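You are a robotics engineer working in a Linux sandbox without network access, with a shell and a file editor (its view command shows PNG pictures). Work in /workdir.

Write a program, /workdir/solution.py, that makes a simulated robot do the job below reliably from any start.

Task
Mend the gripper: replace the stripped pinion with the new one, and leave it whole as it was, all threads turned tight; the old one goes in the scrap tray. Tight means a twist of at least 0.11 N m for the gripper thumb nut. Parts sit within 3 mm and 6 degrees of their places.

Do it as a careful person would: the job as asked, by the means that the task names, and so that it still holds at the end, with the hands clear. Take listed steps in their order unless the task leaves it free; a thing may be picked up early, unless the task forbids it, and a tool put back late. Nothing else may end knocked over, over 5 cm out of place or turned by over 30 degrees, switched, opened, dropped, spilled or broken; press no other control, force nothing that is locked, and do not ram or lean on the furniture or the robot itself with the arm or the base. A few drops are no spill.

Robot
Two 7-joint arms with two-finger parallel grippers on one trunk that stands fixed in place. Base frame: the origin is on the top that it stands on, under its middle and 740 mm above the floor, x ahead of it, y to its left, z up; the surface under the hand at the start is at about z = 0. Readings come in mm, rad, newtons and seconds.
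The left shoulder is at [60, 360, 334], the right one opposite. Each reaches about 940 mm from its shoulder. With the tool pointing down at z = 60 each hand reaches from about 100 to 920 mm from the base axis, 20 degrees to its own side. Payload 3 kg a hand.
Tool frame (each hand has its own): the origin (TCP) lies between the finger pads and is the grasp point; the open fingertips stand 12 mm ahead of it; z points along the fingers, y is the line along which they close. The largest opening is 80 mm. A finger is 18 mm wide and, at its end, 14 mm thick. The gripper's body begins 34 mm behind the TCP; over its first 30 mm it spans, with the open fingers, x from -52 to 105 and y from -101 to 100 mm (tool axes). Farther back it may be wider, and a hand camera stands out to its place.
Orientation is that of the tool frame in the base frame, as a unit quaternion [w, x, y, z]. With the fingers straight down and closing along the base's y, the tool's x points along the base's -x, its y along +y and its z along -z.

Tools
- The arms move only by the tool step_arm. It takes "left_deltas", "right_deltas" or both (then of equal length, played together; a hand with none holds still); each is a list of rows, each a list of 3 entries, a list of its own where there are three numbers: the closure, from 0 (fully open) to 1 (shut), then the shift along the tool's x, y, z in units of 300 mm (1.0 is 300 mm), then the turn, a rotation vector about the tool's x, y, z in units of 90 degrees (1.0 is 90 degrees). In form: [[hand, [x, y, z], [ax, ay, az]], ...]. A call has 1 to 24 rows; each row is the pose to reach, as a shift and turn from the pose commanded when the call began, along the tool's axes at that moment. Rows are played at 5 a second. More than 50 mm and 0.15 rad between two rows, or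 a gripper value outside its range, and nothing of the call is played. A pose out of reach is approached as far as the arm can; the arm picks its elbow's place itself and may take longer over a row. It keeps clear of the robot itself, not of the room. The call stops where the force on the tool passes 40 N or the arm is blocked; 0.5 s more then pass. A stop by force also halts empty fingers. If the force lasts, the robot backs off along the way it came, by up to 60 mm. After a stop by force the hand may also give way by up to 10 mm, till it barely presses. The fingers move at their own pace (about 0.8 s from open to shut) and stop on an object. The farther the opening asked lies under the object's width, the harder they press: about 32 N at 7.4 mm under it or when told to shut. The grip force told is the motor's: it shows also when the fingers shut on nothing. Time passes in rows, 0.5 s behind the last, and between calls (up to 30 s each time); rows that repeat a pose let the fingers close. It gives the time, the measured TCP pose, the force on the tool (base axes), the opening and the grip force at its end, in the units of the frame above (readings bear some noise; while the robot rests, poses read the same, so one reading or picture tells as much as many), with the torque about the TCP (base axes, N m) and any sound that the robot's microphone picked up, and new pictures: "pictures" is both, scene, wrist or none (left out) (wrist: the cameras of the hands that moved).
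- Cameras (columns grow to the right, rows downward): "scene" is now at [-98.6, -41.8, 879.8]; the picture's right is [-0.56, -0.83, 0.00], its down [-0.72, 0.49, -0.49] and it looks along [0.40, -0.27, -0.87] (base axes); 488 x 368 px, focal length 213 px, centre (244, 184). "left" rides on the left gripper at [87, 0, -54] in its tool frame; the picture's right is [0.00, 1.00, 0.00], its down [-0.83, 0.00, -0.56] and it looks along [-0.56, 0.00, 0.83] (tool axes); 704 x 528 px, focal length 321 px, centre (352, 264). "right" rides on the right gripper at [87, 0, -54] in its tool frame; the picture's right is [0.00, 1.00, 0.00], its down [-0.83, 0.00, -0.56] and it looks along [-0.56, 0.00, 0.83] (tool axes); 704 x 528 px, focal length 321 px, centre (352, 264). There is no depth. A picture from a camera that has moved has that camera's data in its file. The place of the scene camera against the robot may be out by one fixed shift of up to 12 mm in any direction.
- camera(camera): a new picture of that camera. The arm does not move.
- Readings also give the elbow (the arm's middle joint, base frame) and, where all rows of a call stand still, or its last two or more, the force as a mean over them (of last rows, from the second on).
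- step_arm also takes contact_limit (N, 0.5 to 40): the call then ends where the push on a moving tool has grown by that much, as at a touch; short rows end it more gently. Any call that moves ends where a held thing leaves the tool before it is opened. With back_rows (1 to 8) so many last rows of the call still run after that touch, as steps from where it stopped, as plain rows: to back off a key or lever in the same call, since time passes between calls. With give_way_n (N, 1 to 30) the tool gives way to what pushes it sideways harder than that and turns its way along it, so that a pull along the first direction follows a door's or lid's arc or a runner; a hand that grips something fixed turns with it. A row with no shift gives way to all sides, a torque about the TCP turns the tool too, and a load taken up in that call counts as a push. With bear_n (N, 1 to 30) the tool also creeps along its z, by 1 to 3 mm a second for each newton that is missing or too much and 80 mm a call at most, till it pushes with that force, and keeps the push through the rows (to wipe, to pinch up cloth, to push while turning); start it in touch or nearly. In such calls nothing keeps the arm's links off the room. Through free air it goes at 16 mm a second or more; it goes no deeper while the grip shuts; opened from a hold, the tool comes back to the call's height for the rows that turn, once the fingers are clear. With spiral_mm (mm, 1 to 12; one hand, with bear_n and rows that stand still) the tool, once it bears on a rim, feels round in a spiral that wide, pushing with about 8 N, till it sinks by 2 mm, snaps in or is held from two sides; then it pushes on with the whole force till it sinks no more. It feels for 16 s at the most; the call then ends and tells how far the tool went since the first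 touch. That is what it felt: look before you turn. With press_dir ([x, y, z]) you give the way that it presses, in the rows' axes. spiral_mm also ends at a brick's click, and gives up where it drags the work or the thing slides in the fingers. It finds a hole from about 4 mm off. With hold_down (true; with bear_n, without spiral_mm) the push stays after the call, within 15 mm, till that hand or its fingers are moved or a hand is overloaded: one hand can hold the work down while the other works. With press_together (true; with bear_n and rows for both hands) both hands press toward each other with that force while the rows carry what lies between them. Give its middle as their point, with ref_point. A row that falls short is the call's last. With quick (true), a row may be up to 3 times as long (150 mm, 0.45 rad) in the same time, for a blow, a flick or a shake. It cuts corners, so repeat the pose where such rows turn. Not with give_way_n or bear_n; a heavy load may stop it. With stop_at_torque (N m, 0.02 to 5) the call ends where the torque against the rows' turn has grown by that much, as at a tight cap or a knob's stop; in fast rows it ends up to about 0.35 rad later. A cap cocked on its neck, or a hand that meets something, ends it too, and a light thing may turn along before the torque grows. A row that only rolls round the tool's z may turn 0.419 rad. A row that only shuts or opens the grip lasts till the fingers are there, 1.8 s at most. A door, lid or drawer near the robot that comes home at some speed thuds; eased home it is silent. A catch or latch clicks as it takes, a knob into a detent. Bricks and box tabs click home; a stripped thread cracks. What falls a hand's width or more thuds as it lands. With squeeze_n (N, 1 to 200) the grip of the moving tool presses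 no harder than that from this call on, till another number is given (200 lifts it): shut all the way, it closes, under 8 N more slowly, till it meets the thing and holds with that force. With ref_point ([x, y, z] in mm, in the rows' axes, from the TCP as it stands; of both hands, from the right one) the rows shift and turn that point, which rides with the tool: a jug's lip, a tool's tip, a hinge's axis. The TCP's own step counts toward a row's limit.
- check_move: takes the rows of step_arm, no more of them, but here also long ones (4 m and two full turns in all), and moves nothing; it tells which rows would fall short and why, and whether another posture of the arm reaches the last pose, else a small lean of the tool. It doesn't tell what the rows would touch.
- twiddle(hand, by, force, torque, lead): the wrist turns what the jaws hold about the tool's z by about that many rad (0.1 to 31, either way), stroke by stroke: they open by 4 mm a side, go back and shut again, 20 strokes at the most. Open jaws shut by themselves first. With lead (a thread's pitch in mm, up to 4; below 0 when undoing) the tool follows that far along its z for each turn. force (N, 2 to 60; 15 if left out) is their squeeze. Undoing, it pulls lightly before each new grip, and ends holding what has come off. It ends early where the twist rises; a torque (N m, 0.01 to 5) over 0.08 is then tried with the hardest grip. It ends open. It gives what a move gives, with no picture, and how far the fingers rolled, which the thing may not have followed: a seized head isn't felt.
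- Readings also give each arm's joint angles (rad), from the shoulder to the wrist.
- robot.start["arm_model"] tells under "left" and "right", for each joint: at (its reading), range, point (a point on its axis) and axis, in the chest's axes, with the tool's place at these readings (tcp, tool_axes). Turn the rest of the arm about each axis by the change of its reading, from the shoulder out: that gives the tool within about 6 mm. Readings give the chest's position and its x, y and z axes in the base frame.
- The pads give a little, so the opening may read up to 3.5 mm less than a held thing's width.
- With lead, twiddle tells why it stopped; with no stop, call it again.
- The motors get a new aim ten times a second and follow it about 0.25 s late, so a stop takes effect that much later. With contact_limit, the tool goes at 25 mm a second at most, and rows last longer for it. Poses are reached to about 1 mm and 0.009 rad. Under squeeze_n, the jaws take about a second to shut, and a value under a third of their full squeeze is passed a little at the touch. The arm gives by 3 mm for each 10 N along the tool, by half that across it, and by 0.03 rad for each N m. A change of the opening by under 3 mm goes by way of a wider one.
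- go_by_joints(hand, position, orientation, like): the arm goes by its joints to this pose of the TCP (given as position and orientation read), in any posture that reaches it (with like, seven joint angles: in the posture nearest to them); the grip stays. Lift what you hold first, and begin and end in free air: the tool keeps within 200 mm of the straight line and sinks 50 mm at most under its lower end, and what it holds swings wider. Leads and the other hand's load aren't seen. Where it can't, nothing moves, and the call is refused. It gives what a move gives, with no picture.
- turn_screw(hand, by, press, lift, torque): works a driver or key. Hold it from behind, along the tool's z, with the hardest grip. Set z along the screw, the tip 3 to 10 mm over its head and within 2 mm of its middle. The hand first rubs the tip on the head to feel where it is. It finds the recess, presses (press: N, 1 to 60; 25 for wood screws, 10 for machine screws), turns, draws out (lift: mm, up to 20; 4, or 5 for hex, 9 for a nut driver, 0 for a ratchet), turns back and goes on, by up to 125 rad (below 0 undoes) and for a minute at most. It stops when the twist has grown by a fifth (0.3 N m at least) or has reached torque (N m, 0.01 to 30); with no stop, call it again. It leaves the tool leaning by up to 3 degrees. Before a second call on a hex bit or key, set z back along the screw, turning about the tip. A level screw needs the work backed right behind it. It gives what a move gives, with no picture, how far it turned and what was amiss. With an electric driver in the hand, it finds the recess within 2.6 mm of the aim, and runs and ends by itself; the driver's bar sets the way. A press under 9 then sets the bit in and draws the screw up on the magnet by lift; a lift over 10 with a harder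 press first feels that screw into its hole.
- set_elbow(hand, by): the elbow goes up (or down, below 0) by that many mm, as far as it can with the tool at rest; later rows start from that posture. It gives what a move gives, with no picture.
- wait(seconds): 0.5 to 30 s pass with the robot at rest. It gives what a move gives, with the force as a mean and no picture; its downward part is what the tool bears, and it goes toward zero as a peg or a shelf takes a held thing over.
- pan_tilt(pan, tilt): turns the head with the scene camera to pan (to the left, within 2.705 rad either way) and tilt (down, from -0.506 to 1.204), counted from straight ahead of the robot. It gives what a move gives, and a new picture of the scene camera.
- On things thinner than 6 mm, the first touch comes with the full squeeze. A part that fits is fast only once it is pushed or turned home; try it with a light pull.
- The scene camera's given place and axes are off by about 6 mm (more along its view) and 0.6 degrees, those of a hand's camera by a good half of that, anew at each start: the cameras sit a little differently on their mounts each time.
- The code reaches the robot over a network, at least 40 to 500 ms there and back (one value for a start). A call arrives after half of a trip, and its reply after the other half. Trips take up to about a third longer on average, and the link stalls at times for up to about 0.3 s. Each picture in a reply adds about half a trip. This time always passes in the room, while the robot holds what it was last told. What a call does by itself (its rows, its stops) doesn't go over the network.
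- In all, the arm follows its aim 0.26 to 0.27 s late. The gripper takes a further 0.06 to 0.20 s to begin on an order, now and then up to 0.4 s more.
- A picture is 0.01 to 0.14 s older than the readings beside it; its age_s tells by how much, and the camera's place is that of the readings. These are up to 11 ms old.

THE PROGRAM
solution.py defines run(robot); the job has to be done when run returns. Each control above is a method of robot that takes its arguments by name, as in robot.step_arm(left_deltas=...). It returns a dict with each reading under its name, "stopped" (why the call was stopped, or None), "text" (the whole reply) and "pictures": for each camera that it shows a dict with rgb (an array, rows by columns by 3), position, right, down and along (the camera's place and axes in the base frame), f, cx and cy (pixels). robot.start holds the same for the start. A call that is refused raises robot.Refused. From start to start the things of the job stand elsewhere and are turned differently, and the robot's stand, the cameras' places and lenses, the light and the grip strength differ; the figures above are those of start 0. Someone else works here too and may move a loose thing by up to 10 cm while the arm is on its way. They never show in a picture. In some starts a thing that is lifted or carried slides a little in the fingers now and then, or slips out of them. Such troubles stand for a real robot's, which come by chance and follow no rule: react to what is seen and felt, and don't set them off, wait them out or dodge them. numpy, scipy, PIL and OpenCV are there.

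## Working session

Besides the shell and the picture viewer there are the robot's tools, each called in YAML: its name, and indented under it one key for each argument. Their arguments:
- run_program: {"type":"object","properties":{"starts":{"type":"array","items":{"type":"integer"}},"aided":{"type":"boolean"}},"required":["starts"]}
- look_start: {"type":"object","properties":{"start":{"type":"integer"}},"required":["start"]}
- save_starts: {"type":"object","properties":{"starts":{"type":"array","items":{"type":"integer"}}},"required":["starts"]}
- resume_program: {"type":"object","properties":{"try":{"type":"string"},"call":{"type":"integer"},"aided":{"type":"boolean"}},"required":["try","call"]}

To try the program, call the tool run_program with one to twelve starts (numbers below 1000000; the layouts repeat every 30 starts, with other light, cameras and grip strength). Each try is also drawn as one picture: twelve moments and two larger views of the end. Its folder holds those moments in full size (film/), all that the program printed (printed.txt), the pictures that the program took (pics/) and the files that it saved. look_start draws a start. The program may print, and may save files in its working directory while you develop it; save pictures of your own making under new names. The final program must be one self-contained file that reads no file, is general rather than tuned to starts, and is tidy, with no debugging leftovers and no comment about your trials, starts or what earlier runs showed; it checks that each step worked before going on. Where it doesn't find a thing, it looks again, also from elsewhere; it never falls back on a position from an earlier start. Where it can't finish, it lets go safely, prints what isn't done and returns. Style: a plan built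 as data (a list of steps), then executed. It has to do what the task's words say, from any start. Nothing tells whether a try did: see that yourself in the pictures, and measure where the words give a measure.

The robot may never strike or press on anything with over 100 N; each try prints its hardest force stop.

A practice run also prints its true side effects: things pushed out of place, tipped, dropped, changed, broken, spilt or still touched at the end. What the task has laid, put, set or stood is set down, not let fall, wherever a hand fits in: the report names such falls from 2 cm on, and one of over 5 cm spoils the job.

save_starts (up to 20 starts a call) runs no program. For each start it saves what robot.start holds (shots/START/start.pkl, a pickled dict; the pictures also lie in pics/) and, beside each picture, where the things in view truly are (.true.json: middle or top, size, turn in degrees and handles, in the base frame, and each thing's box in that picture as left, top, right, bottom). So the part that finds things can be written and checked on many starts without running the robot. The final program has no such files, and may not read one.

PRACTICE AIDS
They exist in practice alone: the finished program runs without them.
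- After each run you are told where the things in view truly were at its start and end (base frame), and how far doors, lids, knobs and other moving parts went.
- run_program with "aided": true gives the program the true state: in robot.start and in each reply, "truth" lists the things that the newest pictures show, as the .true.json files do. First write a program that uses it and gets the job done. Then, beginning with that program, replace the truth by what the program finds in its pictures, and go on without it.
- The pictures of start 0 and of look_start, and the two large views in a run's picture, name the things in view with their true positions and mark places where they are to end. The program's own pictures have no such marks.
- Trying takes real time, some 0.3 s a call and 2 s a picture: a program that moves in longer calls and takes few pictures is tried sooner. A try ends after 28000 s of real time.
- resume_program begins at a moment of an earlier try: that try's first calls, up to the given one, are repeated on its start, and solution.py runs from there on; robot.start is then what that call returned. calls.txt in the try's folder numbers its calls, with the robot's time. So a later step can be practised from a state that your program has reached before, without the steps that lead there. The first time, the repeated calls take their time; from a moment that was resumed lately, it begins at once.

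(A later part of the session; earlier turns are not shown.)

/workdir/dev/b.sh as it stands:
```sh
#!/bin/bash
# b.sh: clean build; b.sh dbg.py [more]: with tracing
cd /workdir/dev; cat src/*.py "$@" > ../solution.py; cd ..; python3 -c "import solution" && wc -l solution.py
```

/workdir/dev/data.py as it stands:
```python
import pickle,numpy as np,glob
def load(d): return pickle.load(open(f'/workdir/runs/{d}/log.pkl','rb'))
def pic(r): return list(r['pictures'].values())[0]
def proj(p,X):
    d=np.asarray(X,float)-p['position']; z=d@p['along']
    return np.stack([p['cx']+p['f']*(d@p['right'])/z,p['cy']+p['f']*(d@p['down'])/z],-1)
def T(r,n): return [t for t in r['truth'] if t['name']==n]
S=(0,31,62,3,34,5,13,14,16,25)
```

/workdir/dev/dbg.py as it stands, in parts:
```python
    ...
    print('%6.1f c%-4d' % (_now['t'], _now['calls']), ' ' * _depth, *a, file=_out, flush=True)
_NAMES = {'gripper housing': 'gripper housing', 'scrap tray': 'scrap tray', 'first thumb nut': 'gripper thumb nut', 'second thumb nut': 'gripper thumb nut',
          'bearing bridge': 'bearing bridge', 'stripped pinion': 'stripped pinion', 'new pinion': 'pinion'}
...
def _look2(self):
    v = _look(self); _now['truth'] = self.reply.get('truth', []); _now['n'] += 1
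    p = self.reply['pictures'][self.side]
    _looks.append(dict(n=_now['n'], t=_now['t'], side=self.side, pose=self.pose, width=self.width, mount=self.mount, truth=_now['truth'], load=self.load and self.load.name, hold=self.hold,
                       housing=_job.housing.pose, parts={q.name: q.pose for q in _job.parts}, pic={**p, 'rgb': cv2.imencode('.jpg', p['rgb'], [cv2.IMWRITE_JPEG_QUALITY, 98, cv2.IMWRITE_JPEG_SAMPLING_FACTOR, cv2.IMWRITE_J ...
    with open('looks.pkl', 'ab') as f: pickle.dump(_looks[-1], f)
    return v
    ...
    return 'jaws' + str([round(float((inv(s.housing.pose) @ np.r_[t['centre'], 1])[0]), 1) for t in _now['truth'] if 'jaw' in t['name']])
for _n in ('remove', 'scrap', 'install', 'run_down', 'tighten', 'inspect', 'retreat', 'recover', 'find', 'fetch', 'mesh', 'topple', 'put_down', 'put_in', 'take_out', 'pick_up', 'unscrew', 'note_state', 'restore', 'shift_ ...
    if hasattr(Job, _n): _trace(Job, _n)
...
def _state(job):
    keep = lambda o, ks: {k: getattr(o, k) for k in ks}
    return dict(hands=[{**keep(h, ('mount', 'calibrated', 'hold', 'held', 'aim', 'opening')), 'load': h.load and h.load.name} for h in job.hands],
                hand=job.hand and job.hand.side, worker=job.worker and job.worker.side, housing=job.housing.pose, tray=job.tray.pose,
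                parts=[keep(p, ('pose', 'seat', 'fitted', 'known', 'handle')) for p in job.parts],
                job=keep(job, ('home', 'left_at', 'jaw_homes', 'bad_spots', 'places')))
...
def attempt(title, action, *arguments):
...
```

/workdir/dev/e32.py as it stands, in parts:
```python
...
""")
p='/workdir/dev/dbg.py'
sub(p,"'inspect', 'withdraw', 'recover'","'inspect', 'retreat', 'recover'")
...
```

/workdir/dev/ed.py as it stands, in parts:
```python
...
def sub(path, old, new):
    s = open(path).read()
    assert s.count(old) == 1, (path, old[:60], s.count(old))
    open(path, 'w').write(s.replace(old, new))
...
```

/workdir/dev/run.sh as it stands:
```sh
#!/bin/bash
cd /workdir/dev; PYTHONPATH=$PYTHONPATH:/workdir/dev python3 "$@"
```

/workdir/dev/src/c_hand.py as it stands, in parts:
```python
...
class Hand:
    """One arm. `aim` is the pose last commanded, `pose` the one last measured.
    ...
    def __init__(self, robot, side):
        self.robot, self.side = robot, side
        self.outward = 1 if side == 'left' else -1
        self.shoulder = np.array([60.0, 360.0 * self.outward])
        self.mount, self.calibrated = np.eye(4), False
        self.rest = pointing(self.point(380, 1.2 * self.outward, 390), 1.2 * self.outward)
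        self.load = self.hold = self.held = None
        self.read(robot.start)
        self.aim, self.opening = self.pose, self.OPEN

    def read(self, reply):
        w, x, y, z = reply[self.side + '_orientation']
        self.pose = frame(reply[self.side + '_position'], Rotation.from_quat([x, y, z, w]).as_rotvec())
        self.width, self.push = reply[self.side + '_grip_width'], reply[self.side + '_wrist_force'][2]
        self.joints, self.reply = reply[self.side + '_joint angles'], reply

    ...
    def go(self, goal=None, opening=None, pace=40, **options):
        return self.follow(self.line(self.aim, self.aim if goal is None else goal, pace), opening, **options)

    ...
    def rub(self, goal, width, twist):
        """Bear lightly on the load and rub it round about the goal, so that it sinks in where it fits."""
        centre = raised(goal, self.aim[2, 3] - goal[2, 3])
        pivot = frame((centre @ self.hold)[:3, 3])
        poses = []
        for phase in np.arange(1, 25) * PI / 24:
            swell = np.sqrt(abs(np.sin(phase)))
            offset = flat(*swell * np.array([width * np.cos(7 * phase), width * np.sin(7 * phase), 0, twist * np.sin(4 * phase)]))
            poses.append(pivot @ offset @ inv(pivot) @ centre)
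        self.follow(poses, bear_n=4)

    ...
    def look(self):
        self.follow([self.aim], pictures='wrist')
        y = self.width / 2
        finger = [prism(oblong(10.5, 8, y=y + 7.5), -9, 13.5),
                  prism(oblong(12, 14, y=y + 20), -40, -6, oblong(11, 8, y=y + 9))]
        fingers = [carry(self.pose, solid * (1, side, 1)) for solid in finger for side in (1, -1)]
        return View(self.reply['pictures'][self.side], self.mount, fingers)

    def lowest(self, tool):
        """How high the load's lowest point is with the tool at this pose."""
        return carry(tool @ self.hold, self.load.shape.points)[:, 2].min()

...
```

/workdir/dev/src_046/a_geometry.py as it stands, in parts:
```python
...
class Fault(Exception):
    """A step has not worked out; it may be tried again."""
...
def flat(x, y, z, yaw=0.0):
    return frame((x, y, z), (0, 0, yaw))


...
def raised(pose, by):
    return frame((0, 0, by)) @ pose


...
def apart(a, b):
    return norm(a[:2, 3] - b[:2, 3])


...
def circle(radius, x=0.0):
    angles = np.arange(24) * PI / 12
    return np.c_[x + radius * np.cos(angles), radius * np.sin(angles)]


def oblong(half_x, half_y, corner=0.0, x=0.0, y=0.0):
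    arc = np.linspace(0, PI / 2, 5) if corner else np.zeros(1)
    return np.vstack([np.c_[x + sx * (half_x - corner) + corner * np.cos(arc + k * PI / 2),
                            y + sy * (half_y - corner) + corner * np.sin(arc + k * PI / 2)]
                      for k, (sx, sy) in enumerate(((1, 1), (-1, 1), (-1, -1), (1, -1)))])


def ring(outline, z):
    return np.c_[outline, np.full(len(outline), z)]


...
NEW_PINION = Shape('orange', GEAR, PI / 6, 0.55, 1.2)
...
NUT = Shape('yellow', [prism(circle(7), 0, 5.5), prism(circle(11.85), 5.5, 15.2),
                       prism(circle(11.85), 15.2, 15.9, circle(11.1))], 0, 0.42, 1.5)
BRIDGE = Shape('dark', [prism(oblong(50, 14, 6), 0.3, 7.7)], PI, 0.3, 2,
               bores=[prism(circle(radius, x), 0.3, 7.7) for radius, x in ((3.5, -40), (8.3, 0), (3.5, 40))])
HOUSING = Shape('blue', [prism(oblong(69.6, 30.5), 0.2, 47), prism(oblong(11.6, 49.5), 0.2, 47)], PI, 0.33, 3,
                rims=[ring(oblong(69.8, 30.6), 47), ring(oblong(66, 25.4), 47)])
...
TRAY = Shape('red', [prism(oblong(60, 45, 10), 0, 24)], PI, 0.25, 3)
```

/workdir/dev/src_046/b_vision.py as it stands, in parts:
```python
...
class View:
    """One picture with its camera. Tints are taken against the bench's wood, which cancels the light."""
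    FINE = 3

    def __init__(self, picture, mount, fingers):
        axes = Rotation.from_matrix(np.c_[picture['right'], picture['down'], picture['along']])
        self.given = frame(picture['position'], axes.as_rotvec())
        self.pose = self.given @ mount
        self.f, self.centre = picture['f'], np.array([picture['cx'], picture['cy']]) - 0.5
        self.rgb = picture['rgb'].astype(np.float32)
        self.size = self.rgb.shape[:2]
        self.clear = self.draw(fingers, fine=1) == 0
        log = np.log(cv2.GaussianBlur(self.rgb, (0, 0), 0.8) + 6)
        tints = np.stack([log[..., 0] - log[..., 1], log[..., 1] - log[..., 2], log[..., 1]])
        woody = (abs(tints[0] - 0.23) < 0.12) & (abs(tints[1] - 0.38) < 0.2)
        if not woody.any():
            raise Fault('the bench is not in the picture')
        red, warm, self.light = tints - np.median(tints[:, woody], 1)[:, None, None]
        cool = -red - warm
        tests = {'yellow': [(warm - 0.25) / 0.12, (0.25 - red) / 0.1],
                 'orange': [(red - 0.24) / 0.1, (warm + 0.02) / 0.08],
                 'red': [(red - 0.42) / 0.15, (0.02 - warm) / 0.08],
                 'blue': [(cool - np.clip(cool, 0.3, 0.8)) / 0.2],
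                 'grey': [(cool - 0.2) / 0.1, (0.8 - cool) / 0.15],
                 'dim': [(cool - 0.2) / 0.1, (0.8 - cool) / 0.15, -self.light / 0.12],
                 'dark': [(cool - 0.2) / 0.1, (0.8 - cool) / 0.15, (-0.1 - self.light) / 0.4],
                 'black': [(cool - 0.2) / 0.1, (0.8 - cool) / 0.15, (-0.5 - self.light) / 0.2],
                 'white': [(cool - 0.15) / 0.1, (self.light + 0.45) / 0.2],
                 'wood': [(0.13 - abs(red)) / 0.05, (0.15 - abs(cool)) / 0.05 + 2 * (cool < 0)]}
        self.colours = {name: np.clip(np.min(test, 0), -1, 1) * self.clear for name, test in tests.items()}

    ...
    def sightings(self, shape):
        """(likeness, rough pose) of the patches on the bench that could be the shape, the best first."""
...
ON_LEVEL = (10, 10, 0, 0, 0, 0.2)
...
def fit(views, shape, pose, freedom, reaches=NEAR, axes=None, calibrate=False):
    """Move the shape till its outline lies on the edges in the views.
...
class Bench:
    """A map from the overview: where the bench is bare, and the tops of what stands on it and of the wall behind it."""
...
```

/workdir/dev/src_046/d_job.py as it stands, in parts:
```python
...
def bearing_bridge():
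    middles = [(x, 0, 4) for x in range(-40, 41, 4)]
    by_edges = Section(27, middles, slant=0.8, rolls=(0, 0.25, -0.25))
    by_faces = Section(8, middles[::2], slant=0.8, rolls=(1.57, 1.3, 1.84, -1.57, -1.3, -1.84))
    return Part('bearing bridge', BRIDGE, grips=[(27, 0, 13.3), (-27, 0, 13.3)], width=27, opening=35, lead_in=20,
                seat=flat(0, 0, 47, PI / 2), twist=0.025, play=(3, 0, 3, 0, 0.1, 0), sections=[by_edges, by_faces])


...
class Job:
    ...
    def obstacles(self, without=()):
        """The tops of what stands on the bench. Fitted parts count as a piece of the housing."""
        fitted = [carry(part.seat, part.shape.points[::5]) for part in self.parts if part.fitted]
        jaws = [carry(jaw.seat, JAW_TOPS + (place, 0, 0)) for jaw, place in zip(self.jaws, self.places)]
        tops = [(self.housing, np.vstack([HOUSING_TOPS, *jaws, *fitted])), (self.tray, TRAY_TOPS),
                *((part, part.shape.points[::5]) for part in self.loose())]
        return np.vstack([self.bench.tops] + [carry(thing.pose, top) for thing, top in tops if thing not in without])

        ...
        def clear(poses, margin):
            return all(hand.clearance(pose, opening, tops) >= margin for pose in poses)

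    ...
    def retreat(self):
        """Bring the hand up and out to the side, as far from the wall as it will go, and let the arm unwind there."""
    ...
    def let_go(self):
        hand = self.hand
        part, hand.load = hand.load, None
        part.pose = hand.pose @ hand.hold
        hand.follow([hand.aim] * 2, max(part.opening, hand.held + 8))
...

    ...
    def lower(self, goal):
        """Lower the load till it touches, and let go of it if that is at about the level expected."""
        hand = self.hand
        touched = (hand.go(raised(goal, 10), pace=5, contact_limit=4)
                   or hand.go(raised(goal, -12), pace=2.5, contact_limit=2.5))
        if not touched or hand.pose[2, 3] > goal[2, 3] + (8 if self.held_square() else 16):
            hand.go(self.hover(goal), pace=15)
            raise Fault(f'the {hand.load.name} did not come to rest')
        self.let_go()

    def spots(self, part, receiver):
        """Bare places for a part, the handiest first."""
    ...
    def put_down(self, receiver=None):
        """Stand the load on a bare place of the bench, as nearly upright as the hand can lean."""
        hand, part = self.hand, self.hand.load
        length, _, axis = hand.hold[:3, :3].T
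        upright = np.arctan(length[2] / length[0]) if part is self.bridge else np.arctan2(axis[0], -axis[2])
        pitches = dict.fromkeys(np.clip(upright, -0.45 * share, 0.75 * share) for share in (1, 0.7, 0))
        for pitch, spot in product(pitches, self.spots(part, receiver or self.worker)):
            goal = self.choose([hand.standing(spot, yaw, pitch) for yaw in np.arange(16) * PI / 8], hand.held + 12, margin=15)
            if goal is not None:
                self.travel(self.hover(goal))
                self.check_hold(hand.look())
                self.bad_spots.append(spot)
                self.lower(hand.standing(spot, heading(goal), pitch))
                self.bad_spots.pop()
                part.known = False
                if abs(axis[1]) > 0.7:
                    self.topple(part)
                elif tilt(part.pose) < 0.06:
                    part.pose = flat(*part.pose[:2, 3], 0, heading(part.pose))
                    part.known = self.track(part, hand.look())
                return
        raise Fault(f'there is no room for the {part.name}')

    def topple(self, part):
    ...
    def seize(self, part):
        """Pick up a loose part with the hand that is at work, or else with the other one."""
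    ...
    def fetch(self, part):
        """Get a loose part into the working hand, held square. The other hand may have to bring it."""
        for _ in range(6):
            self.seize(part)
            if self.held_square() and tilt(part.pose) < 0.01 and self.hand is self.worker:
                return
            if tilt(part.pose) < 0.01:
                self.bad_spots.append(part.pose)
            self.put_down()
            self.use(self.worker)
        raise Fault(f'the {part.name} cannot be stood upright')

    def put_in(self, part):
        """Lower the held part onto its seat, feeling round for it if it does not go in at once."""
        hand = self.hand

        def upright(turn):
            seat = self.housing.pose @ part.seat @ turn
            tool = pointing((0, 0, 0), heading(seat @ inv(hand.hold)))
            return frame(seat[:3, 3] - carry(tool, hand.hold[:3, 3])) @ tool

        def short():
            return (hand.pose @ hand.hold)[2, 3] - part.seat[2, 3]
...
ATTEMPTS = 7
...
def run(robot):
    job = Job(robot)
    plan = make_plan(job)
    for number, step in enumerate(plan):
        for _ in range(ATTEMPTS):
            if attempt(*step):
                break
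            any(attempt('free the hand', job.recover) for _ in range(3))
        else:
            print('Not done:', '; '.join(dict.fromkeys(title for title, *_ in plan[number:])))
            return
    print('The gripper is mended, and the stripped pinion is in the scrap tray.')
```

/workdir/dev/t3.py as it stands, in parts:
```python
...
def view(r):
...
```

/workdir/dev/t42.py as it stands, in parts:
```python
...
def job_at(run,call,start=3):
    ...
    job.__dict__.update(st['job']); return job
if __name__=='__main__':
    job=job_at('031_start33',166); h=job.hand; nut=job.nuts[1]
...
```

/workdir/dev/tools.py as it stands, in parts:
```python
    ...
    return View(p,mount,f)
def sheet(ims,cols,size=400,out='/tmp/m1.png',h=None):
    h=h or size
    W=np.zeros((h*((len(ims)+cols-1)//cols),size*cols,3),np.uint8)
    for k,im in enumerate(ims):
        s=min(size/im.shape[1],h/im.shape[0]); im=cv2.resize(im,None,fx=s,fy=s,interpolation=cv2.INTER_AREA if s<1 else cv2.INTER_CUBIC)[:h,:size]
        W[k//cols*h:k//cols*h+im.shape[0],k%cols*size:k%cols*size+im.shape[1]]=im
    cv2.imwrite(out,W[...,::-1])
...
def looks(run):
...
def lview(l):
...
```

```bash
cd /workdir/dev; cat tools.py | head -40; cat > t70.py <<'E'
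from t42 import *
def draw(job, path='/tmp/m1.png', extra=()):
    S=1.0
    img=np.zeros((int(650*S),int(1500*S),3),np.uint8)
    room=job.bench.room
    img[:]=cv2.resize(np.uint8(np.clip(room*2.5,0,200))[::-1,::-1],(img.shape[1],img.shape[0]),interpolation=cv2.INTER_NEAREST)[...,None]
    px=lambda p:(int((750-p[1])*S),int((750-p[0])*S))
    for p in job.obstacles(): cv2.circle(img,px(p),1,(0,int(min(p[2],255)),255),-1)
    for k,s in enumerate(job.spots(job.bridge,job.hand)):
        cv2.circle(img,px(s[:2,3]),5,(0,255,0),-1); cv2.putText(img,str(k),px(s[:2,3]),0,0.5,(255,255,0))
    for p in extra: cv2.circle(img,px(p),7,(255,0,255),2)
    cv2.imwrite(path,img)
if __name__=='__main__':
    job=job_at('047_start1523',340); h=job.hand
    draw(job,extra=[(475,420)])
    print([ (s[:2,3].tolist()) for s in job.spots(job.bridge,job.hand)])
E
./run.sh t70.py; ls ../runs/046_start1523/pics | tail -12; python3 - <<'E'
import json,glob
for f in sorted(glob.glob('/workdir/runs/046_start1523/pics/*.json'))[-22:]:
    d=json.load(open(f)); print(f.split('/')[-1], {k:([round(x,2) for x in v] if isinstance(v,list) else v) for k,v in d.items() if k in('position','right','along')})
E
```

```text
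import pickle,glob,json,time,numpy as np
np.set_printoptions(precision=2,suppress=True,linewidth=200)
for f in sorted(glob.glob('/workdir/dev/src/*.py')): exec(compile(open(f).read(),f,'exec'))
from data import load,pic,T,S
CAM=frame((87,0,-54)); CAM[:3,:3]=np.c_[[0,1,0],[-.8273,0,-.5618],[-.5618,0,.8273]]
def view_of(p,width=80,mount=np.eye(4)):
    c=np.eye(4); c[:3,:3]=np.c_[p['right'],p['down'],p['along']]; c[:3,3]=p['position']; tool=c@inv(CAM); w=width/2-2
    f=[carry(tool,s*np.array([1,k,1])) for k in (1,-1) for s in (prism(oblong(12.5,11,y=w+9.5),-9,15.5),prism(oblong(14,17,y=w+22),-40,-6,oblong(13,11,y=w+11)))]
    return View(p,mount,f)
def sheet(ims,cols,size=400,out='/tmp/m1.png',h=None):
    h=h or size
    W=np.zeros((h*((len(ims)+cols-1)//cols),size*cols,3),np.uint8)
    for k,im in enumerate(ims):
        s=min(size/im.shape[1],h/im.shape[0]); im=cv2.resize(im,None,fx=s,fy=s,interpolation=cv2.INTER_AREA if s<1 else cv2.INTER_CUBIC)[:h,:size]
        W[k//cols*h:k//cols*h+im.shape[0],k%cols*size:k%cols*size+im.shape[1]]=im
    cv2.imwrite(out,W[...,::-1])
def dots(v,shape,pose,pad=25,k=4,reach=3):
    p,n,d,_=v.outline(shape,pose,reach); at=v.project(carry(pose,p)); e=at+n*(d-(at*n).sum(1))[:,None]
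    al=v.project(carry(pose,shape.points)); lo=np.maximum(al.min(0)-pad,0).astype(int); hi=(al.max(0)+pad).astype(int)
    im=cv2.resize(np.uint8(255*(v.rgb[lo[1]:hi[1],lo[0]:hi[0]]/255.)**.6),None,fx=k,fy=k,interpolation=cv2.INTER_CUBIC)
    for a,b in zip(at,e):
        cv2.circle(im,tuple(np.int32((a-lo+.5)*k)),2,(0,255,255),-1); cv2.circle(im,tuple(np.int32((b-lo+.5)*k)),2,(255,0,255),-1)
    return im
def looks(run):
    L=[]
    with open(f'/workdir/runs/{run}/looks.pkl','rb') as f:
        while True:
            try: L.append(pickle.load(f))
            except EOFError: return L
def lview(l):
    p={**l['pic'],'rgb':cv2.imdecode(l['pic']['rgb'],1)}; y=l['width']/2
    class R: pass
    h=Hand.__new__(Hand); h.side=l['side']; h.pose=l['pose']; h.width=l['width']; h.mount=l['mount']; h.reply={'pictures':{l['side']:p}}; h.follow=lambda *a,**k:None; h.aim=None
    return Hand.look(h)
def jawx(l):
    tr=l['truth']; h=[t for t in tr if t['name']=='gripper housing']; j=[t for t in tr if 'jaw' in t['name']]
    pin=[t for t in tr if 'pinion' in t['name'] and 'board' not in t['name'] and 44<t['centre'][2]<52]
    if len(j)<2: return None
    d=np.array(j[0]['centre'][:2])-j[1]['centre'][:2]; a=np.radians(j[0]['yaw'])
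    return round(float(d@[np.cos(a),np.sin(a)])/2,1), j[0]['yaw'], [int(wrap(p['yaw']-j[0]['yaw'],30)) for p in pin]
[[475.0, 420.0], [445.0, 450.0], [520.0, 435.0], [625.0, 495.0], [280.0, 360.0], [265.0, 405.0]]
568_left.json
568_left.png
571_left.json
571_left.png
578_left.json
578_left.png
595_left.json
595_left.png
600_left.json
600_left.png
604_left.json
604_left.png
488_left.json {'position': [192.8, -230.4, 115.3], 'right': [0.51, 0.86, -0.0], 'along': [0.48, -0.29, -0.83]}
496_left.json {'position': [258.1, -193.7, 182.6], 'right': [0.94, 0.34, -0.0], 'along': [0.19, -0.53, -0.83]}
499_left.json {'position': [186.6, 188.0, 157.7], 'right': [0.81, 0.59, 0.0], 'along': [0.33, -0.45, -0.83]}
502_left.json {'position': [152.0, 105.0, 156.3], 'right': [-0.16, 0.99, -0.0], 'along': [0.55, 0.09, -0.83]}
505_left.json {'position': [277.2, 194.5, 157.1], 'right': [0.89, -0.45, -0.0], 'along': [-0.26, -0.5, -0.83]}
509_left.json {'position': [357.5, -32.6, 188.9], 'right': [0.84, -0.55, -0.0], 'along': [-0.31, -0.47, -0.82]}
513_left.json {'position': [294.7, 175.5, 130.6], 'right': [0.68, -0.73, 0.0], 'along': [-0.41, -0.39, -0.83]}
527_left.json {'position': [326.1, 68.4, 152.2], 'right': [0.98, -0.19, -0.01], 'along': [-0.11, -0.55, -0.83]}
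529_left.json {'position': [296.3, -18.4, 160.3], 'right': [0.99, 0.12, -0.0], 'along': [0.07, -0.56, -0.83]}
543_left.json {'position': [354.9, -30.9, 190.1], 'right': [0.83, -0.55, 0.0], 'along': [-0.31, -0.47, -0.83]}
547_left.json {'position': [354.9, -30.9, 190.1], 'right': [0.83, -0.55, 0.0], 'along': [-0.31, -0.47, -0.83]}
552_left.json {'position': [226.5, 336.1, 117.2], 'right': [-0.39, 0.92, -0.0], 'along': [0.52, 0.22, -0.83]}
555_left.json {'position': [271.7, 359.7, 234.6], 'right': [0.01, 1.0, -0.0], 'along': [0.56, -0.01, -0.83]}
558_left.json {'position': [319.1, 280.3, 232.5], 'right': [-0.89, 0.47, 0.0], 'along': [0.26, 0.5, -0.83]}
561_left.json {'position': [319.7, 434.2, 231.6], 'right': [0.89, 0.45, -0.0], 'along': [0.25, -0.51, -0.82]}
565_left.json {'position': [263.5, 424.1, 222.3], 'right': [-0.3, 0.95, -0.0], 'along': [0.53, 0.16, -0.83]}
568_left.json {'position': [331.7, 365.0, 222.9], 'right': [-0.99, 0.17, -0.0], 'along': [0.09, 0.55, -0.83]}
571_left.json {'position': [284.7, 512.0, 221.9], 'right': [0.72, 0.7, -0.0], 'along': [0.39, -0.41, -0.82]}
578_left.json {'position': [254.4, 418.9, 132.1], 'right': [-0.36, 0.93, 0.0], 'along': [0.4, 0.16, -0.9]}
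595_left.json {'position': [448.9, 445.9, 116.4], 'right': [0.71, 0.71, -0.0], 'along': [0.31, -0.31, -0.9]}
600_left.json {'position': [454.3, 440.2, 130.1], 'right': [0.71, 0.71, -0.0], 'along': [0.31, -0.31, -0.9]}
604_left.json {'position': [441.3, 451.6, 118.6], 'right': [0.7, 0.71, 0.0], 'along': [0.4, -0.39, -0.83]}
```

View /tmp/m1.png

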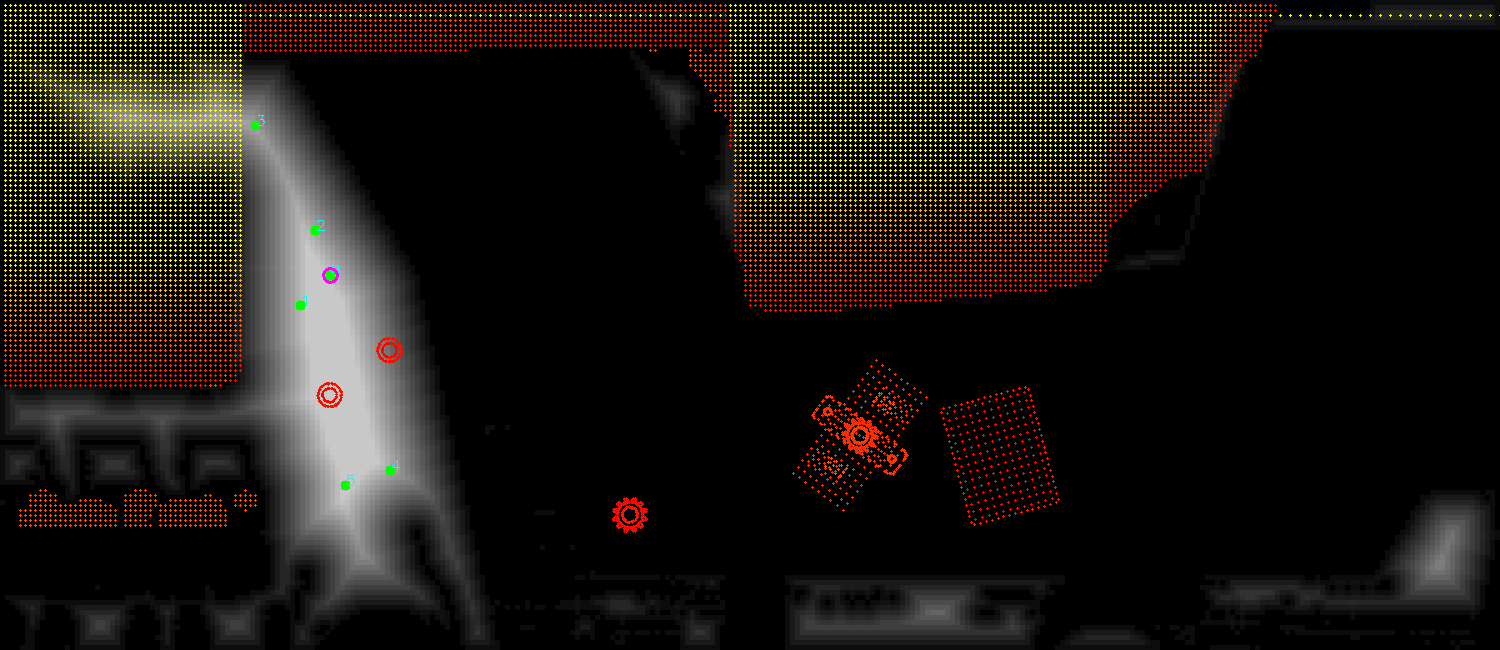

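```bash
cd /workdir/dev; cat > t71.py <<'E'
from tools import *
import sys
L=looks(sys.argv[1]); ims=[]
for l in L[:4]:
    v=lview(l); 
    edges = ndimage.gaussian_gradient_magnitude(cv2.medianBlur(v.light, 5), 1.5)
    m=np.dstack([v.colours['wood']>0, edges<0.045, v.colours['white']>0]).astype(np.uint8)*255
    ims+= [np.uint8(v.rgb), m]
sheet(ims[::2]+ims[1::2],4,480,h=360)
E
./run.sh t71.py 047_start1523; cat run.sh
```

```text
#!/bin/bash
cd /workdir/dev; PYTHONPATH=$PYTHONPATH:/workdir/dev python3 "$@"
```

View /tmp/m1.png

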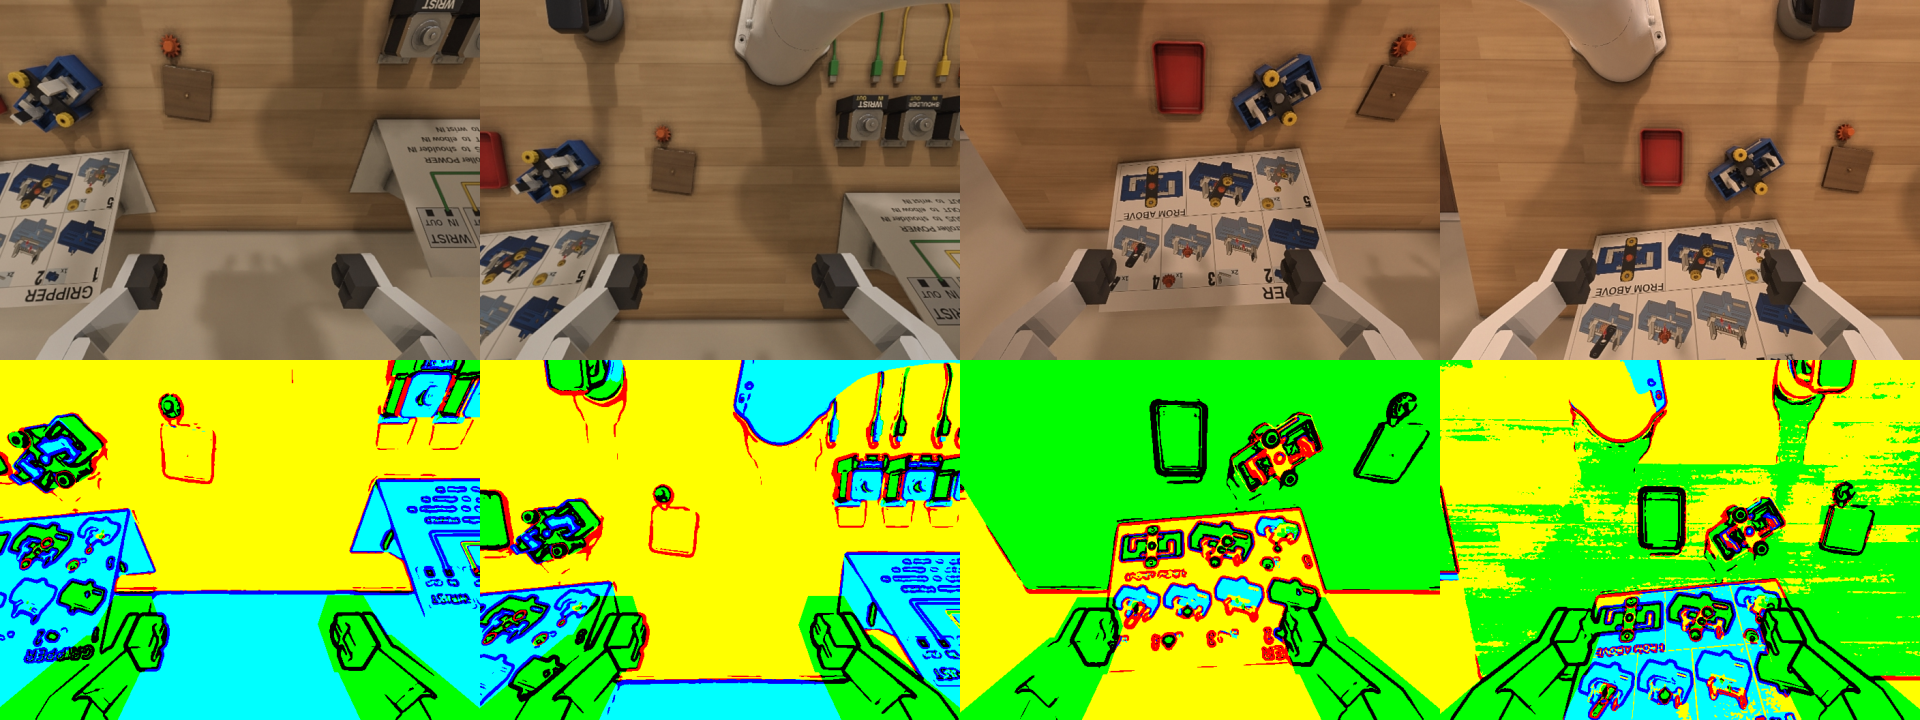

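```bash
cd /workdir/dev; cat > t72.py <<'E'
from tools import *
import os
from multiprocessing import Pool
def first(run,n):
    L=[]
    with open(f'{run}/looks.pkl','rb') as f:
        try:
            for _ in range(n): L.append(pickle.load(f))
        except EOFError: pass
    return L
def one(run):
    L=first(run,4); out=[]
    if len(L)<4 or L[0]['pose'][2,3]<380 or L[0]['t']>20: return []
    for l in L:
        v=lview(l); log=np.log(cv2.GaussianBlur(v.rgb,(0,0),.8)+6); t=np.stack([log[...,0]-log[...,1],log[...,1]-log[...,2],log[...,1]])
        near=(v.draw([ring(oblong(130,500,x=280),0)],fine=1)>0)&v.clear
        woody=(abs(t[0]-.23)<.12)&(abs(t[1]-.38)<.2)
        out.append((run.split('/')[-1],l['side'],*np.median(t[:,near],1),*np.median(t[:,woody],1),near.mean()))
    return out
runs={}
for r in sorted(glob.glob('/workdir/runs/*_start*')):
    if os.path.exists(r+'/looks.pkl'): runs.setdefault(r.split('start')[1],r)
R=sum(Pool(4).map(one,list(runs.values())),[])
A=np.array([r[2:] for r in R]); print(len(runs),len(R))
print('near', np.percentile(A[:,:3],[0,1,5,50,95,99,100],axis=0))
print('near share', np.percentile(A[:,6],[0,50,100]))
d=abs(A[:,:2]-A[:,3:5]).max(1)
for k in np.argsort(-d)[:16]: print(R[k][:2],A[k])
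print('two views of one camera', np.percentile(abs(A[::2,:2]-A[1::2,:2]),[50,95,100],axis=0))
E
./run.sh t72.py; nproc
```

```text
95 380
near [[0.15 0.29 4.35]
 [0.16 0.3  4.38]
 [0.18 0.33 4.5 ]
 [0.23 0.37 4.71]
 [0.28 0.41 4.94]
 [0.31 0.44 5.03]
 [0.38 0.46 5.08]]
near share [0.25 0.28 0.31]
('047_start1523', 'right') [0.38 0.46 4.5  0.23 0.25 4.78 0.31]
('047_start1523', 'right') [0.37 0.45 4.65 0.28 0.29 4.84 0.25]
('032_start12', 'left') [0.31 0.45 4.62 0.22 0.33 4.66 0.3 ]
('022_start33', 'left') [0.34 0.44 4.6  0.25 0.32 4.69 0.3 ]
('038_start1217', 'left') [0.28 0.41 4.75 0.25 0.39 4.78 0.31]
('030_start10', 'right') [0.25 0.39 4.59 0.23 0.37 4.62 0.31]
('030_start10', 'right') [0.25 0.39 4.59 0.23 0.37 4.62 0.25]
('029_start77', 'left') [0.26 0.38 4.69 0.24 0.36 4.72 0.3 ]
('022_start33', 'left') [0.34 0.44 4.66 0.32 0.42 4.74 0.25]
('032_start12', 'left') [0.31 0.45 4.67 0.29 0.43 4.68 0.25]
('040_start1247', 'left') [0.25 0.39 4.79 0.23 0.38 4.79 0.31]
('040_start1249', 'right') [0.23 0.37 4.92 0.23 0.35 4.94 0.25]
('040_start1243', 'right') [0.25 0.39 4.58 0.23 0.37 4.58 0.31]
('038_start1210', 'right') [0.24 0.37 4.66 0.24 0.35 4.69 0.25]
('047_start1501', 'left') [0.26 0.38 4.67 0.24 0.37 4.73 0.31]
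('030_start10', 'left') [0.28 0.41 4.66 0.27 0.41 4.76 0.3 ]
two views of one camera [[0.   0.  ]
 [0.01 0.01]
 [0.01 0.01]]
2
```

```bash
cd /workdir/dev; cat ed.py; cat > e50.py <<'E'
from ed import *
sub(B,'''    """One picture with its camera. Tints are taken against the bench's wood, which cancels the light."""
    FINE = 3

    def __init__(self, picture, mount, fingers):''','''    """One picture with its camera. Tints are taken against the bench's wood, which cancels the light.

    `wood` is about how this camera shows the wood; an overview can do without, for it has the bench's front in sight.
    """
    FINE = 3
    BENCH_FRONT = ring(oblong(130, 500, x=280), 0)

    def __init__(self, picture, mount, fingers, wood):''')
sub(B,'''        woody = (abs(tints[0] - 0.23) < 0.12) & (abs(tints[1] - 0.38) < 0.2)
''','''        self.wood = np.median(tints[:, self.draw([self.BENCH_FRONT], fine=1) > 0], 1) if wood is None else wood
        woody = (abs(tints[0] - self.wood[0]) < 0.1) & (abs(tints[1] - self.wood[1]) < 0.15)
''')
sub(C,'''        self.mount, self.calibrated = np.eye(4), False
''','''        self.mount, self.wood, self.calibrated = np.eye(4), None, False
''')
sub(C,'''        return View(self.reply['pictures'][self.side], self.mount, fingers)
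''','''        view = View(self.reply['pictures'][self.side], self.mount, fingers, self.wood)
        self.wood = view.wood
        return view
''')
sub(C,'''            offset = flat(*swell * np.array([width * np.cos(7 * phase), width * np.sin(7 * phase), 0, twist * np.sin(4 * phase)]))
            poses.append(pivot @ offset @ inv(pivot) @ centre)
''','''            x, y = swell * width * np.cos(7 * phase), swell * width * np.sin(7 * phase)
            poses.append(pivot @ flat(x, y, 0, swell * twist * np.sin(4 * phase)) @ inv(pivot) @ centre)
''')
sub(D,'''or hand.go(raised(goal, -12), pace=2.5, contact_limit=2.5))''','''or hand.go(raised(goal, -12), pace=1.6, contact_limit=2.5))''')
sub(D,'''        raise Fault(f'there is no room for the {part.name}')
''','''        self.bad_spots.clear()
        raise Fault(f'there is no room for the {part.name}')
''')
sub(D,'''            self.put_down()
        self.retreat()


ATTEMPTS''','''            self.put_down()
        self.retreat()

    def release(self):
        """The last resort: set the load down right where it is, and take the hand away."""
        hand = self.hand
        if hand.load:
            hand.go(raised(hand.aim, -hand.lowest(hand.aim) - 8), pace=2, contact_limit=2.5)
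            hand.load.known = False
            self.let_go()
        self.retreat()


ATTEMPTS''')
sub(D,'''            any(attempt('free the hand', job.recover) for _ in range(3))
''','''            any(attempt('free the hand', remedy) for remedy in (job.recover, job.recover, job.recover, job.release))
''')
E
./run.sh e50.py
python3 - <<'E'
import re
p='/workdir/dev/tools.py'; s=open(p).read()
s=s.replace("return View(p,mount,f)","return View(p,mount,f,np.array([.23,.38]))").replace("def lview(l):","def lview(l,wood=np.array([.23,.38])):").replace("h.aim=None\n","h.aim=None; h.wood=wood\n")
open(p,'w').write(s)
p='/workdir/dev/dbg.py'; s=open(p).read()
s=s.replace("('mount', 'calibrated',","('mount', 'wood', 'calibrated',").replace("mount=self.mount, truth","mount=self.mount, wood=self.wood, truth").replace("'retreat', 'recover',","'retreat', 'recover', 'release',")
open(p,'w').write(s)
E
cat > t73.py <<'E'
from tools import *
import os
from multiprocessing import Pool
def first(run,n):
    L=[]
    with open(f'{run}/looks.pkl','rb') as f:
        try:
            for _ in range(n): L.append(pickle.load(f))
        except EOFError: pass
    return L
def survey(L):
    wood={}; V=[]
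    for l in L:
        V.append(lview(l,wood.get(l['side']))); wood[l['side']]=V[-1].wood
    return V
def one(run):
    L=first(run,5)
    if len(L)<5 or L[0]['pose'][2,3]<380 or L[0]['t']>20 or L[4]['housing'] is None: return None
    V=survey(L[:4]); b=Bench(V,L[4]['housing'])
    with open(run+'/states.pkl','rb') as f: old=pickle.load(f)
    found=[]
    for shape,name in ((HOUSING,'gripper housing'),(TRAY,'scrap tray'),(NEW_PINION,'pinion')):
        seen=[s for v in V for s in v.sightings(shape)]
        centre=flat(300,0,0) if shape is HOUSING else L[4]['housing']
        pose=max(seen,key=lambda s:s[0]-apart(s[1],centre)/2000,default=(0,None))[1]
        t=[t for l in L[:4] for t in l['truth'] if t['name']==name]
        found.append(-1 if pose is None else round(norm(pose[:2,3]-t[0]['centre'][:2])) if t else 0)
    return run.split('/')[-1],(b.room>=62).sum(),(old['room']>=62).sum(),len(b.tops),len(old['tops']),found
if __name__=='__main__':
    runs={}
    for r in sorted(glob.glob('/workdir/runs/*_start*'))[::-1]:
        if os.path.exists(r+'/looks.pkl') and os.path.exists(r+'/states.pkl'): runs.setdefault(r.split('start')[1],r)
    R=[r for r in Pool(2).map(one,list(runs.values())) if r]
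    print(len(R))
    for r in sorted(R,key=lambda r:r[1])[:8]: print(r)
    print('changed')
    for r in R:
        if abs(r[1]-r[2])>0.15*r[2] or abs(r[3]-r[4])>0.15*r[4] or min(r[5])<0 or max(r[5])>25: print(r)
E
time ./run.sh t73.py
```

```text
A, B, C, D = ['/workdir/dev/src/' + n for n in ('a_geometry.py', 'b_vision.py', 'c_hand.py', 'd_job.py')]
def sub(path, old, new):
    s = open(path).read()
    assert s.count(old) == 1, (path, old[:60], s.count(old))
    open(path, 'w').write(s.replace(old, new))
def cut(path, start, end, new):
    s = open(path).read()
    assert s.count(start) == 1, (path, start[:60], s.count(start))
    a = s.index(start); b = s.index(end, a)
    open(path, 'w').write(s[:a] + new + s[b:])
89
('047_start1520', np.int64(4395), np.int64(4401), 13187, 13049, [2, 9, 5])
('045_start1302', np.int64(5342), np.int64(5325), 15550, 15555, [9, 2, 4])
('044_start1272', np.int64(5362), np.int64(5328), 15580, 15570, [6, 2, 4])
('044_start1212', np.int64(5528), np.int64(5536), 15524, 15476, [7, 5, 8])
('033_start1', np.int64(5649), np.int64(5664), 16095, 16084, [6, 3, 5])
('045_start1293', np.int64(5662), np.int64(5632), 11059, 11040, [3, 1, 1])
('029_start77', np.int64(5811), np.int64(5791), 14682, 14048, [5, 2, 2])
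('022_start40', np.int64(5830), np.int64(5830), 13959, 13350, [3, 2, 7])
changed
('047_start1523', np.int64(8596), np.int64(825), 12603, 10978, [3, 3, 6])
('033_start12', np.int64(6011), np.int64(2774), 15076, 15024, [6, 6, 8])
('031_start33', np.int64(7289), np.int64(2280), 10870, 10791, [5, 6, 6])
real	0m15.036s
user	0m25.903s
sys	0m1.217s
```

```bash
cd /workdir/dev; cat > t74.py <<'E'
from tools import *
from multiprocessing import Pool
import sys
VAR={'asis':((1,1,1),0,0),'warm':((1.16,1,.86),0,0),'cool':((.86,1,1.16),0,0),'green':((.92,1.05,.92),0,0),'magenta':((1.08,.95,1.08),0,0),'dark':((.65,.65,.65),0,2),'bright':((1.4,1.4,1.4),0,0),'blur':((1,1,1),1.0,3)}
def mk(l,var,wood):
    g,b,n=VAR[var]; rgb=cv2.imdecode(l['pic']['rgb'],1).astype(np.float32)*g
    if b: rgb=cv2.GaussianBlur(rgb,(0,0),b)
    rgb=np.uint8(np.clip(rgb+np.random.default_rng(0).normal(0,n,rgb.shape),0,255))
    h=Hand.__new__(Hand); h.side=l['side']; h.pose=l['pose']; h.width=l['width']; h.mount=l['mount']; h.reply={'pictures':{l['side']:{**l['pic'],'rgb':rgb}}}; h.follow=lambda *a,**k:None; h.aim=None; h.wood=wood.get(l['side'])
    v=Hand.look(h); wood[l['side']]=v.wood; return v
def one(a):
    run,var=a; L=looks(run); wood={}; V=[mk(l,var,wood) for l in L[:4]]; b=Bench(V,L[4]['housing']); found=[]
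    for shape,name in ((HOUSING,'gripper housing'),(TRAY,'scrap tray'),(NEW_PINION,'pinion')):
        seen=[s for v in V for s in v.sightings(shape)]
        centre=flat(300,0,0) if shape is HOUSING else L[4]['housing']
        pose=max(seen,key=lambda s:s[0]-apart(s[1],centre)/2000,default=(0,None))[1]
        t=[t for l in L[:4] for t in l['truth'] if t['name']==name]
        found.append(-1 if pose is None else round(norm(pose[:2,3]-t[0]['centre'][:2])))
    Q={}
    for l in L[10::2]:
        v=mk(l,var,wood)
        for t in l['truth']:
            sh={'gripper housing':HOUSING,'bearing bridge':BRIDGE,'gripper thumb nut':NUT,'pinion':NEW_PINION,'scrap tray':TRAY}.get(t['name'])
            if sh is None or t['tilt']>1 or norm(l['pose'][:2,3]-t['centre'][:2])>(70 if sh is not TRAY else 50): continue
            if sh not in (HOUSING,TRAY) and t['centre'][2]>20: continue
            pose=flat(*t['centre'][:2],0,np.radians(t['yaw']+(90 if sh is BRIDGE else 0)))
            Q.setdefault(t['name'].split()[-1],[]).append(fit([v],sh,pose,ON_LEVEL if sh.period else (10,10,0,0,0,0)).quality/sh.fair)
    return run,var,int((b.room>=62).sum()),len(b.tops),found,{k:(round(min(q),2),round(np.median(q),2)) for k,q in Q.items()}
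for r in Pool(2).imap(one,list(product(sys.argv[1:],VAR))): print(*[str(x).replace('np.float64','') for x in r],flush=True)
E
time ./run.sh t74.py 047_start1523 047_start1516 045_start1302 045_start1293 2>&1 | tr -d "'" | sed 's/((/(/g; s/), (/ /g; s/))/)/g'
```

```text
047_start1523 asis 8596 12603 [3, 3, 6] {housing: (1.75 2.02), nut: (2.25 2.38), tray: (2.15 2.15), pinion: (1.68 1.69)}
047_start1523 warm 8596 12609 [3, 3, 6] {housing: (1.77 2.02), nut: (2.22 2.38), tray: (2.12 2.12), pinion: (1.68 1.69)}
047_start1523 cool 8596 12590 [3, 3, 6] {housing: (1.77 2.02), nut: (2.28 2.38), tray: (2.22 2.22), pinion: (1.63 1.68)}
047_start1523 green 8593 12594 [3, 3, 6] {housing: (1.75 2.02), nut: (2.22 2.38), tray: (2.16 2.16), pinion: (1.67 1.68)}
047_start1523 magenta 8588 12602 [3, 3, 6] {housing: (1.77 2.01), nut: (2.29 2.38), tray: (2.09 2.09), pinion: (1.62 1.71)}
047_start1523 dark 8617 12578 [3, 3, 7] {housing: (1.7 1.94), nut: (2.2 2.36), tray: (1.97 1.97), pinion: (1.59 1.61)}
047_start1523 bright 8544 12592 [3, 3, 6] {housing: (1.87 2.04), nut: (2.28 2.38), tray: (2.18 2.18), pinion: (1.65 1.67)}
047_start1523 blur 9041 12586 [3, 3, 7] {housing: (1.73 1.95), nut: (2.32 2.38), tray: (2.06 2.06), pinion: (1.61 1.61)}
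047_start1516 asis 7060 10412 [5, 3, 3] {housing: (1.7 1.99), nut: (2.35 2.38), bridge: (2.98 2.98), tray: (3.54 3.54), pinion: (1.76 1.76)}
047_start1516 warm 7060 10441 [5, 3, 3] {housing: (1.83 1.98), nut: (2.35 2.36), bridge: (2.84 2.84), tray: (3.59 3.59), pinion: (1.74 1.74)}
047_start1516 cool 7060 10431 [5, 3, 3] {housing: (1.73 1.99), nut: (2.31 2.38), bridge: (2.89 2.89), tray: (3.55 3.55), pinion: (1.76 1.76)}
047_start1516 green 7051 10412 [5, 3, 3] {housing: (1.68 1.99), nut: (2.34 2.36), bridge: (2.94 2.94), tray: (3.53 3.53), pinion: (1.75 1.75)}
047_start1516 magenta 7051 10438 [5, 3, 3] {housing: (1.71 2.0), nut: (2.34 2.38), bridge: (2.99 2.99), tray: (3.54 3.54), pinion: (1.73 1.73)}
047_start1516 dark 7127 10415 [5, 3, 2] {housing: (1.76 1.94), nut: (2.29 2.36), bridge: (2.71 2.71), tray: (3.41 3.41), pinion: (1.73 1.73)}
047_start1516 bright 7032 10438 [5, 3, 3] {housing: (1.7 2.0), nut: (2.35 2.38), bridge: (2.99 2.99), tray: (3.63 3.63), pinion: (1.75 1.75)}
047_start1516 blur 7259 10459 [6, 3, 3] {housing: (1.73 1.89), nut: (2.35 2.36), bridge: (2.8 2.8), tray: (3.17 3.17), pinion: (1.77 1.77)}
045_start1302 asis 5342 15550 [9, 2, 4] {housing: (1.48 2.0), nut: (2.38 2.38), bridge: (2.34 2.67), pinion: (1.72 1.72)}
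045_start1302 warm 5342 15554 [8, 2, 3] {housing: (1.48 2.0), nut: (2.38 2.38), bridge: (2.11 2.51), pinion: (1.7 1.7)}
045_start1302 cool 5342 15549 [9, 2, 4] {housing: (1.5 1.97), nut: (2.38 2.38), bridge: (1.87 2.59), pinion: (1.71 1.71)}
045_start1302 green 5282 15551 [9, 2, 4] {housing: (1.47 1.98), nut: (2.38 2.38), bridge: (2.13 2.72), pinion: (1.71 1.71)}
045_start1302 magenta 5359 15550 [8, 2, 4] {housing: (1.48 2.0), nut: (2.38 2.38), bridge: (2.4 2.68), pinion: (1.72 1.72)}
045_start1302 dark 5381 15556 [9, 2, 3] {housing: (1.42 1.98), nut: (2.35 2.38), bridge: (2.11 2.61), pinion: (1.71 1.71)}
045_start1302 bright 5279 15556 [8, 2, 4] {housing: (1.53 2.0), nut: (2.38 2.38), bridge: (2.26 2.65), pinion: (1.71 1.71)}
045_start1302 blur 5900 15563 [8, 2, 4] {housing: (1.48 1.92), nut: (2.35 2.35), bridge: (1.98 2.57), pinion: (1.71 1.71)}
045_start1293 asis 5662 11059 [3, 1, 1] {housing: (1.73 1.96), nut: (2.36 2.38), tray: (3.14 3.14), pinion: (1.6 1.64)}
045_start1293 warm 5658 11110 [3, 1, 1] {housing: (1.75 1.98), nut: (2.38 2.38), tray: (3.28 3.28), pinion: (1.59 1.64)}
045_start1293 cool 5662 11002 [3, 1, 2] {housing: (1.69 1.97), nut: (2.35 2.35), tray: (3.14 3.14), pinion: (1.59 1.61)}
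045_start1293 green 5644 11042 [3, 1, 1] {housing: (1.72 1.97), nut: (2.37 2.38), tray: (3.18 3.18), pinion: (1.56 1.64)}
045_start1293 magenta 5652 11061 [3, 1, 1] {housing: (1.74 1.98), nut: (2.36 2.38), tray: (3.16 3.16), pinion: (1.62 1.64)}
045_start1293 dark 5616 11043 [3, 1, 1] {housing: (1.7 1.93), nut: (2.37 2.38), tray: (3.15 3.15), pinion: (1.55 1.58)}
045_start1293 bright 5628 11047 [3, 1, 1] {housing: (1.7 2.0), nut: (2.33 2.38), tray: (3.21 3.21), pinion: (1.56 1.58)}
045_start1293 blur 5753 11030 [3, 1, 2] {housing: (1.78 1.94), nut: (2.35 2.38), tray: (3.28 3.28), pinion: (1.49 1.54)}
real	0m45.193s
user	1m26.303s
sys	0m1.954s
```

```bash
cd /workdir/dev; cat > x6.py <<'E'

# ======== practice: no place is to be had for the load
ATTEMPTS = 1
def _stuck(job):
    job.seize(job.new); job.spots = lambda *a: iter(()); job.put_down()
def _make_plan(job):
    return [('find the things on the bench', job.survey), ('note', job.note_state), ('stuck', _stuck, job)]
E
./b.sh dbg.py x6.py
```

```text
1934 solution.py
```

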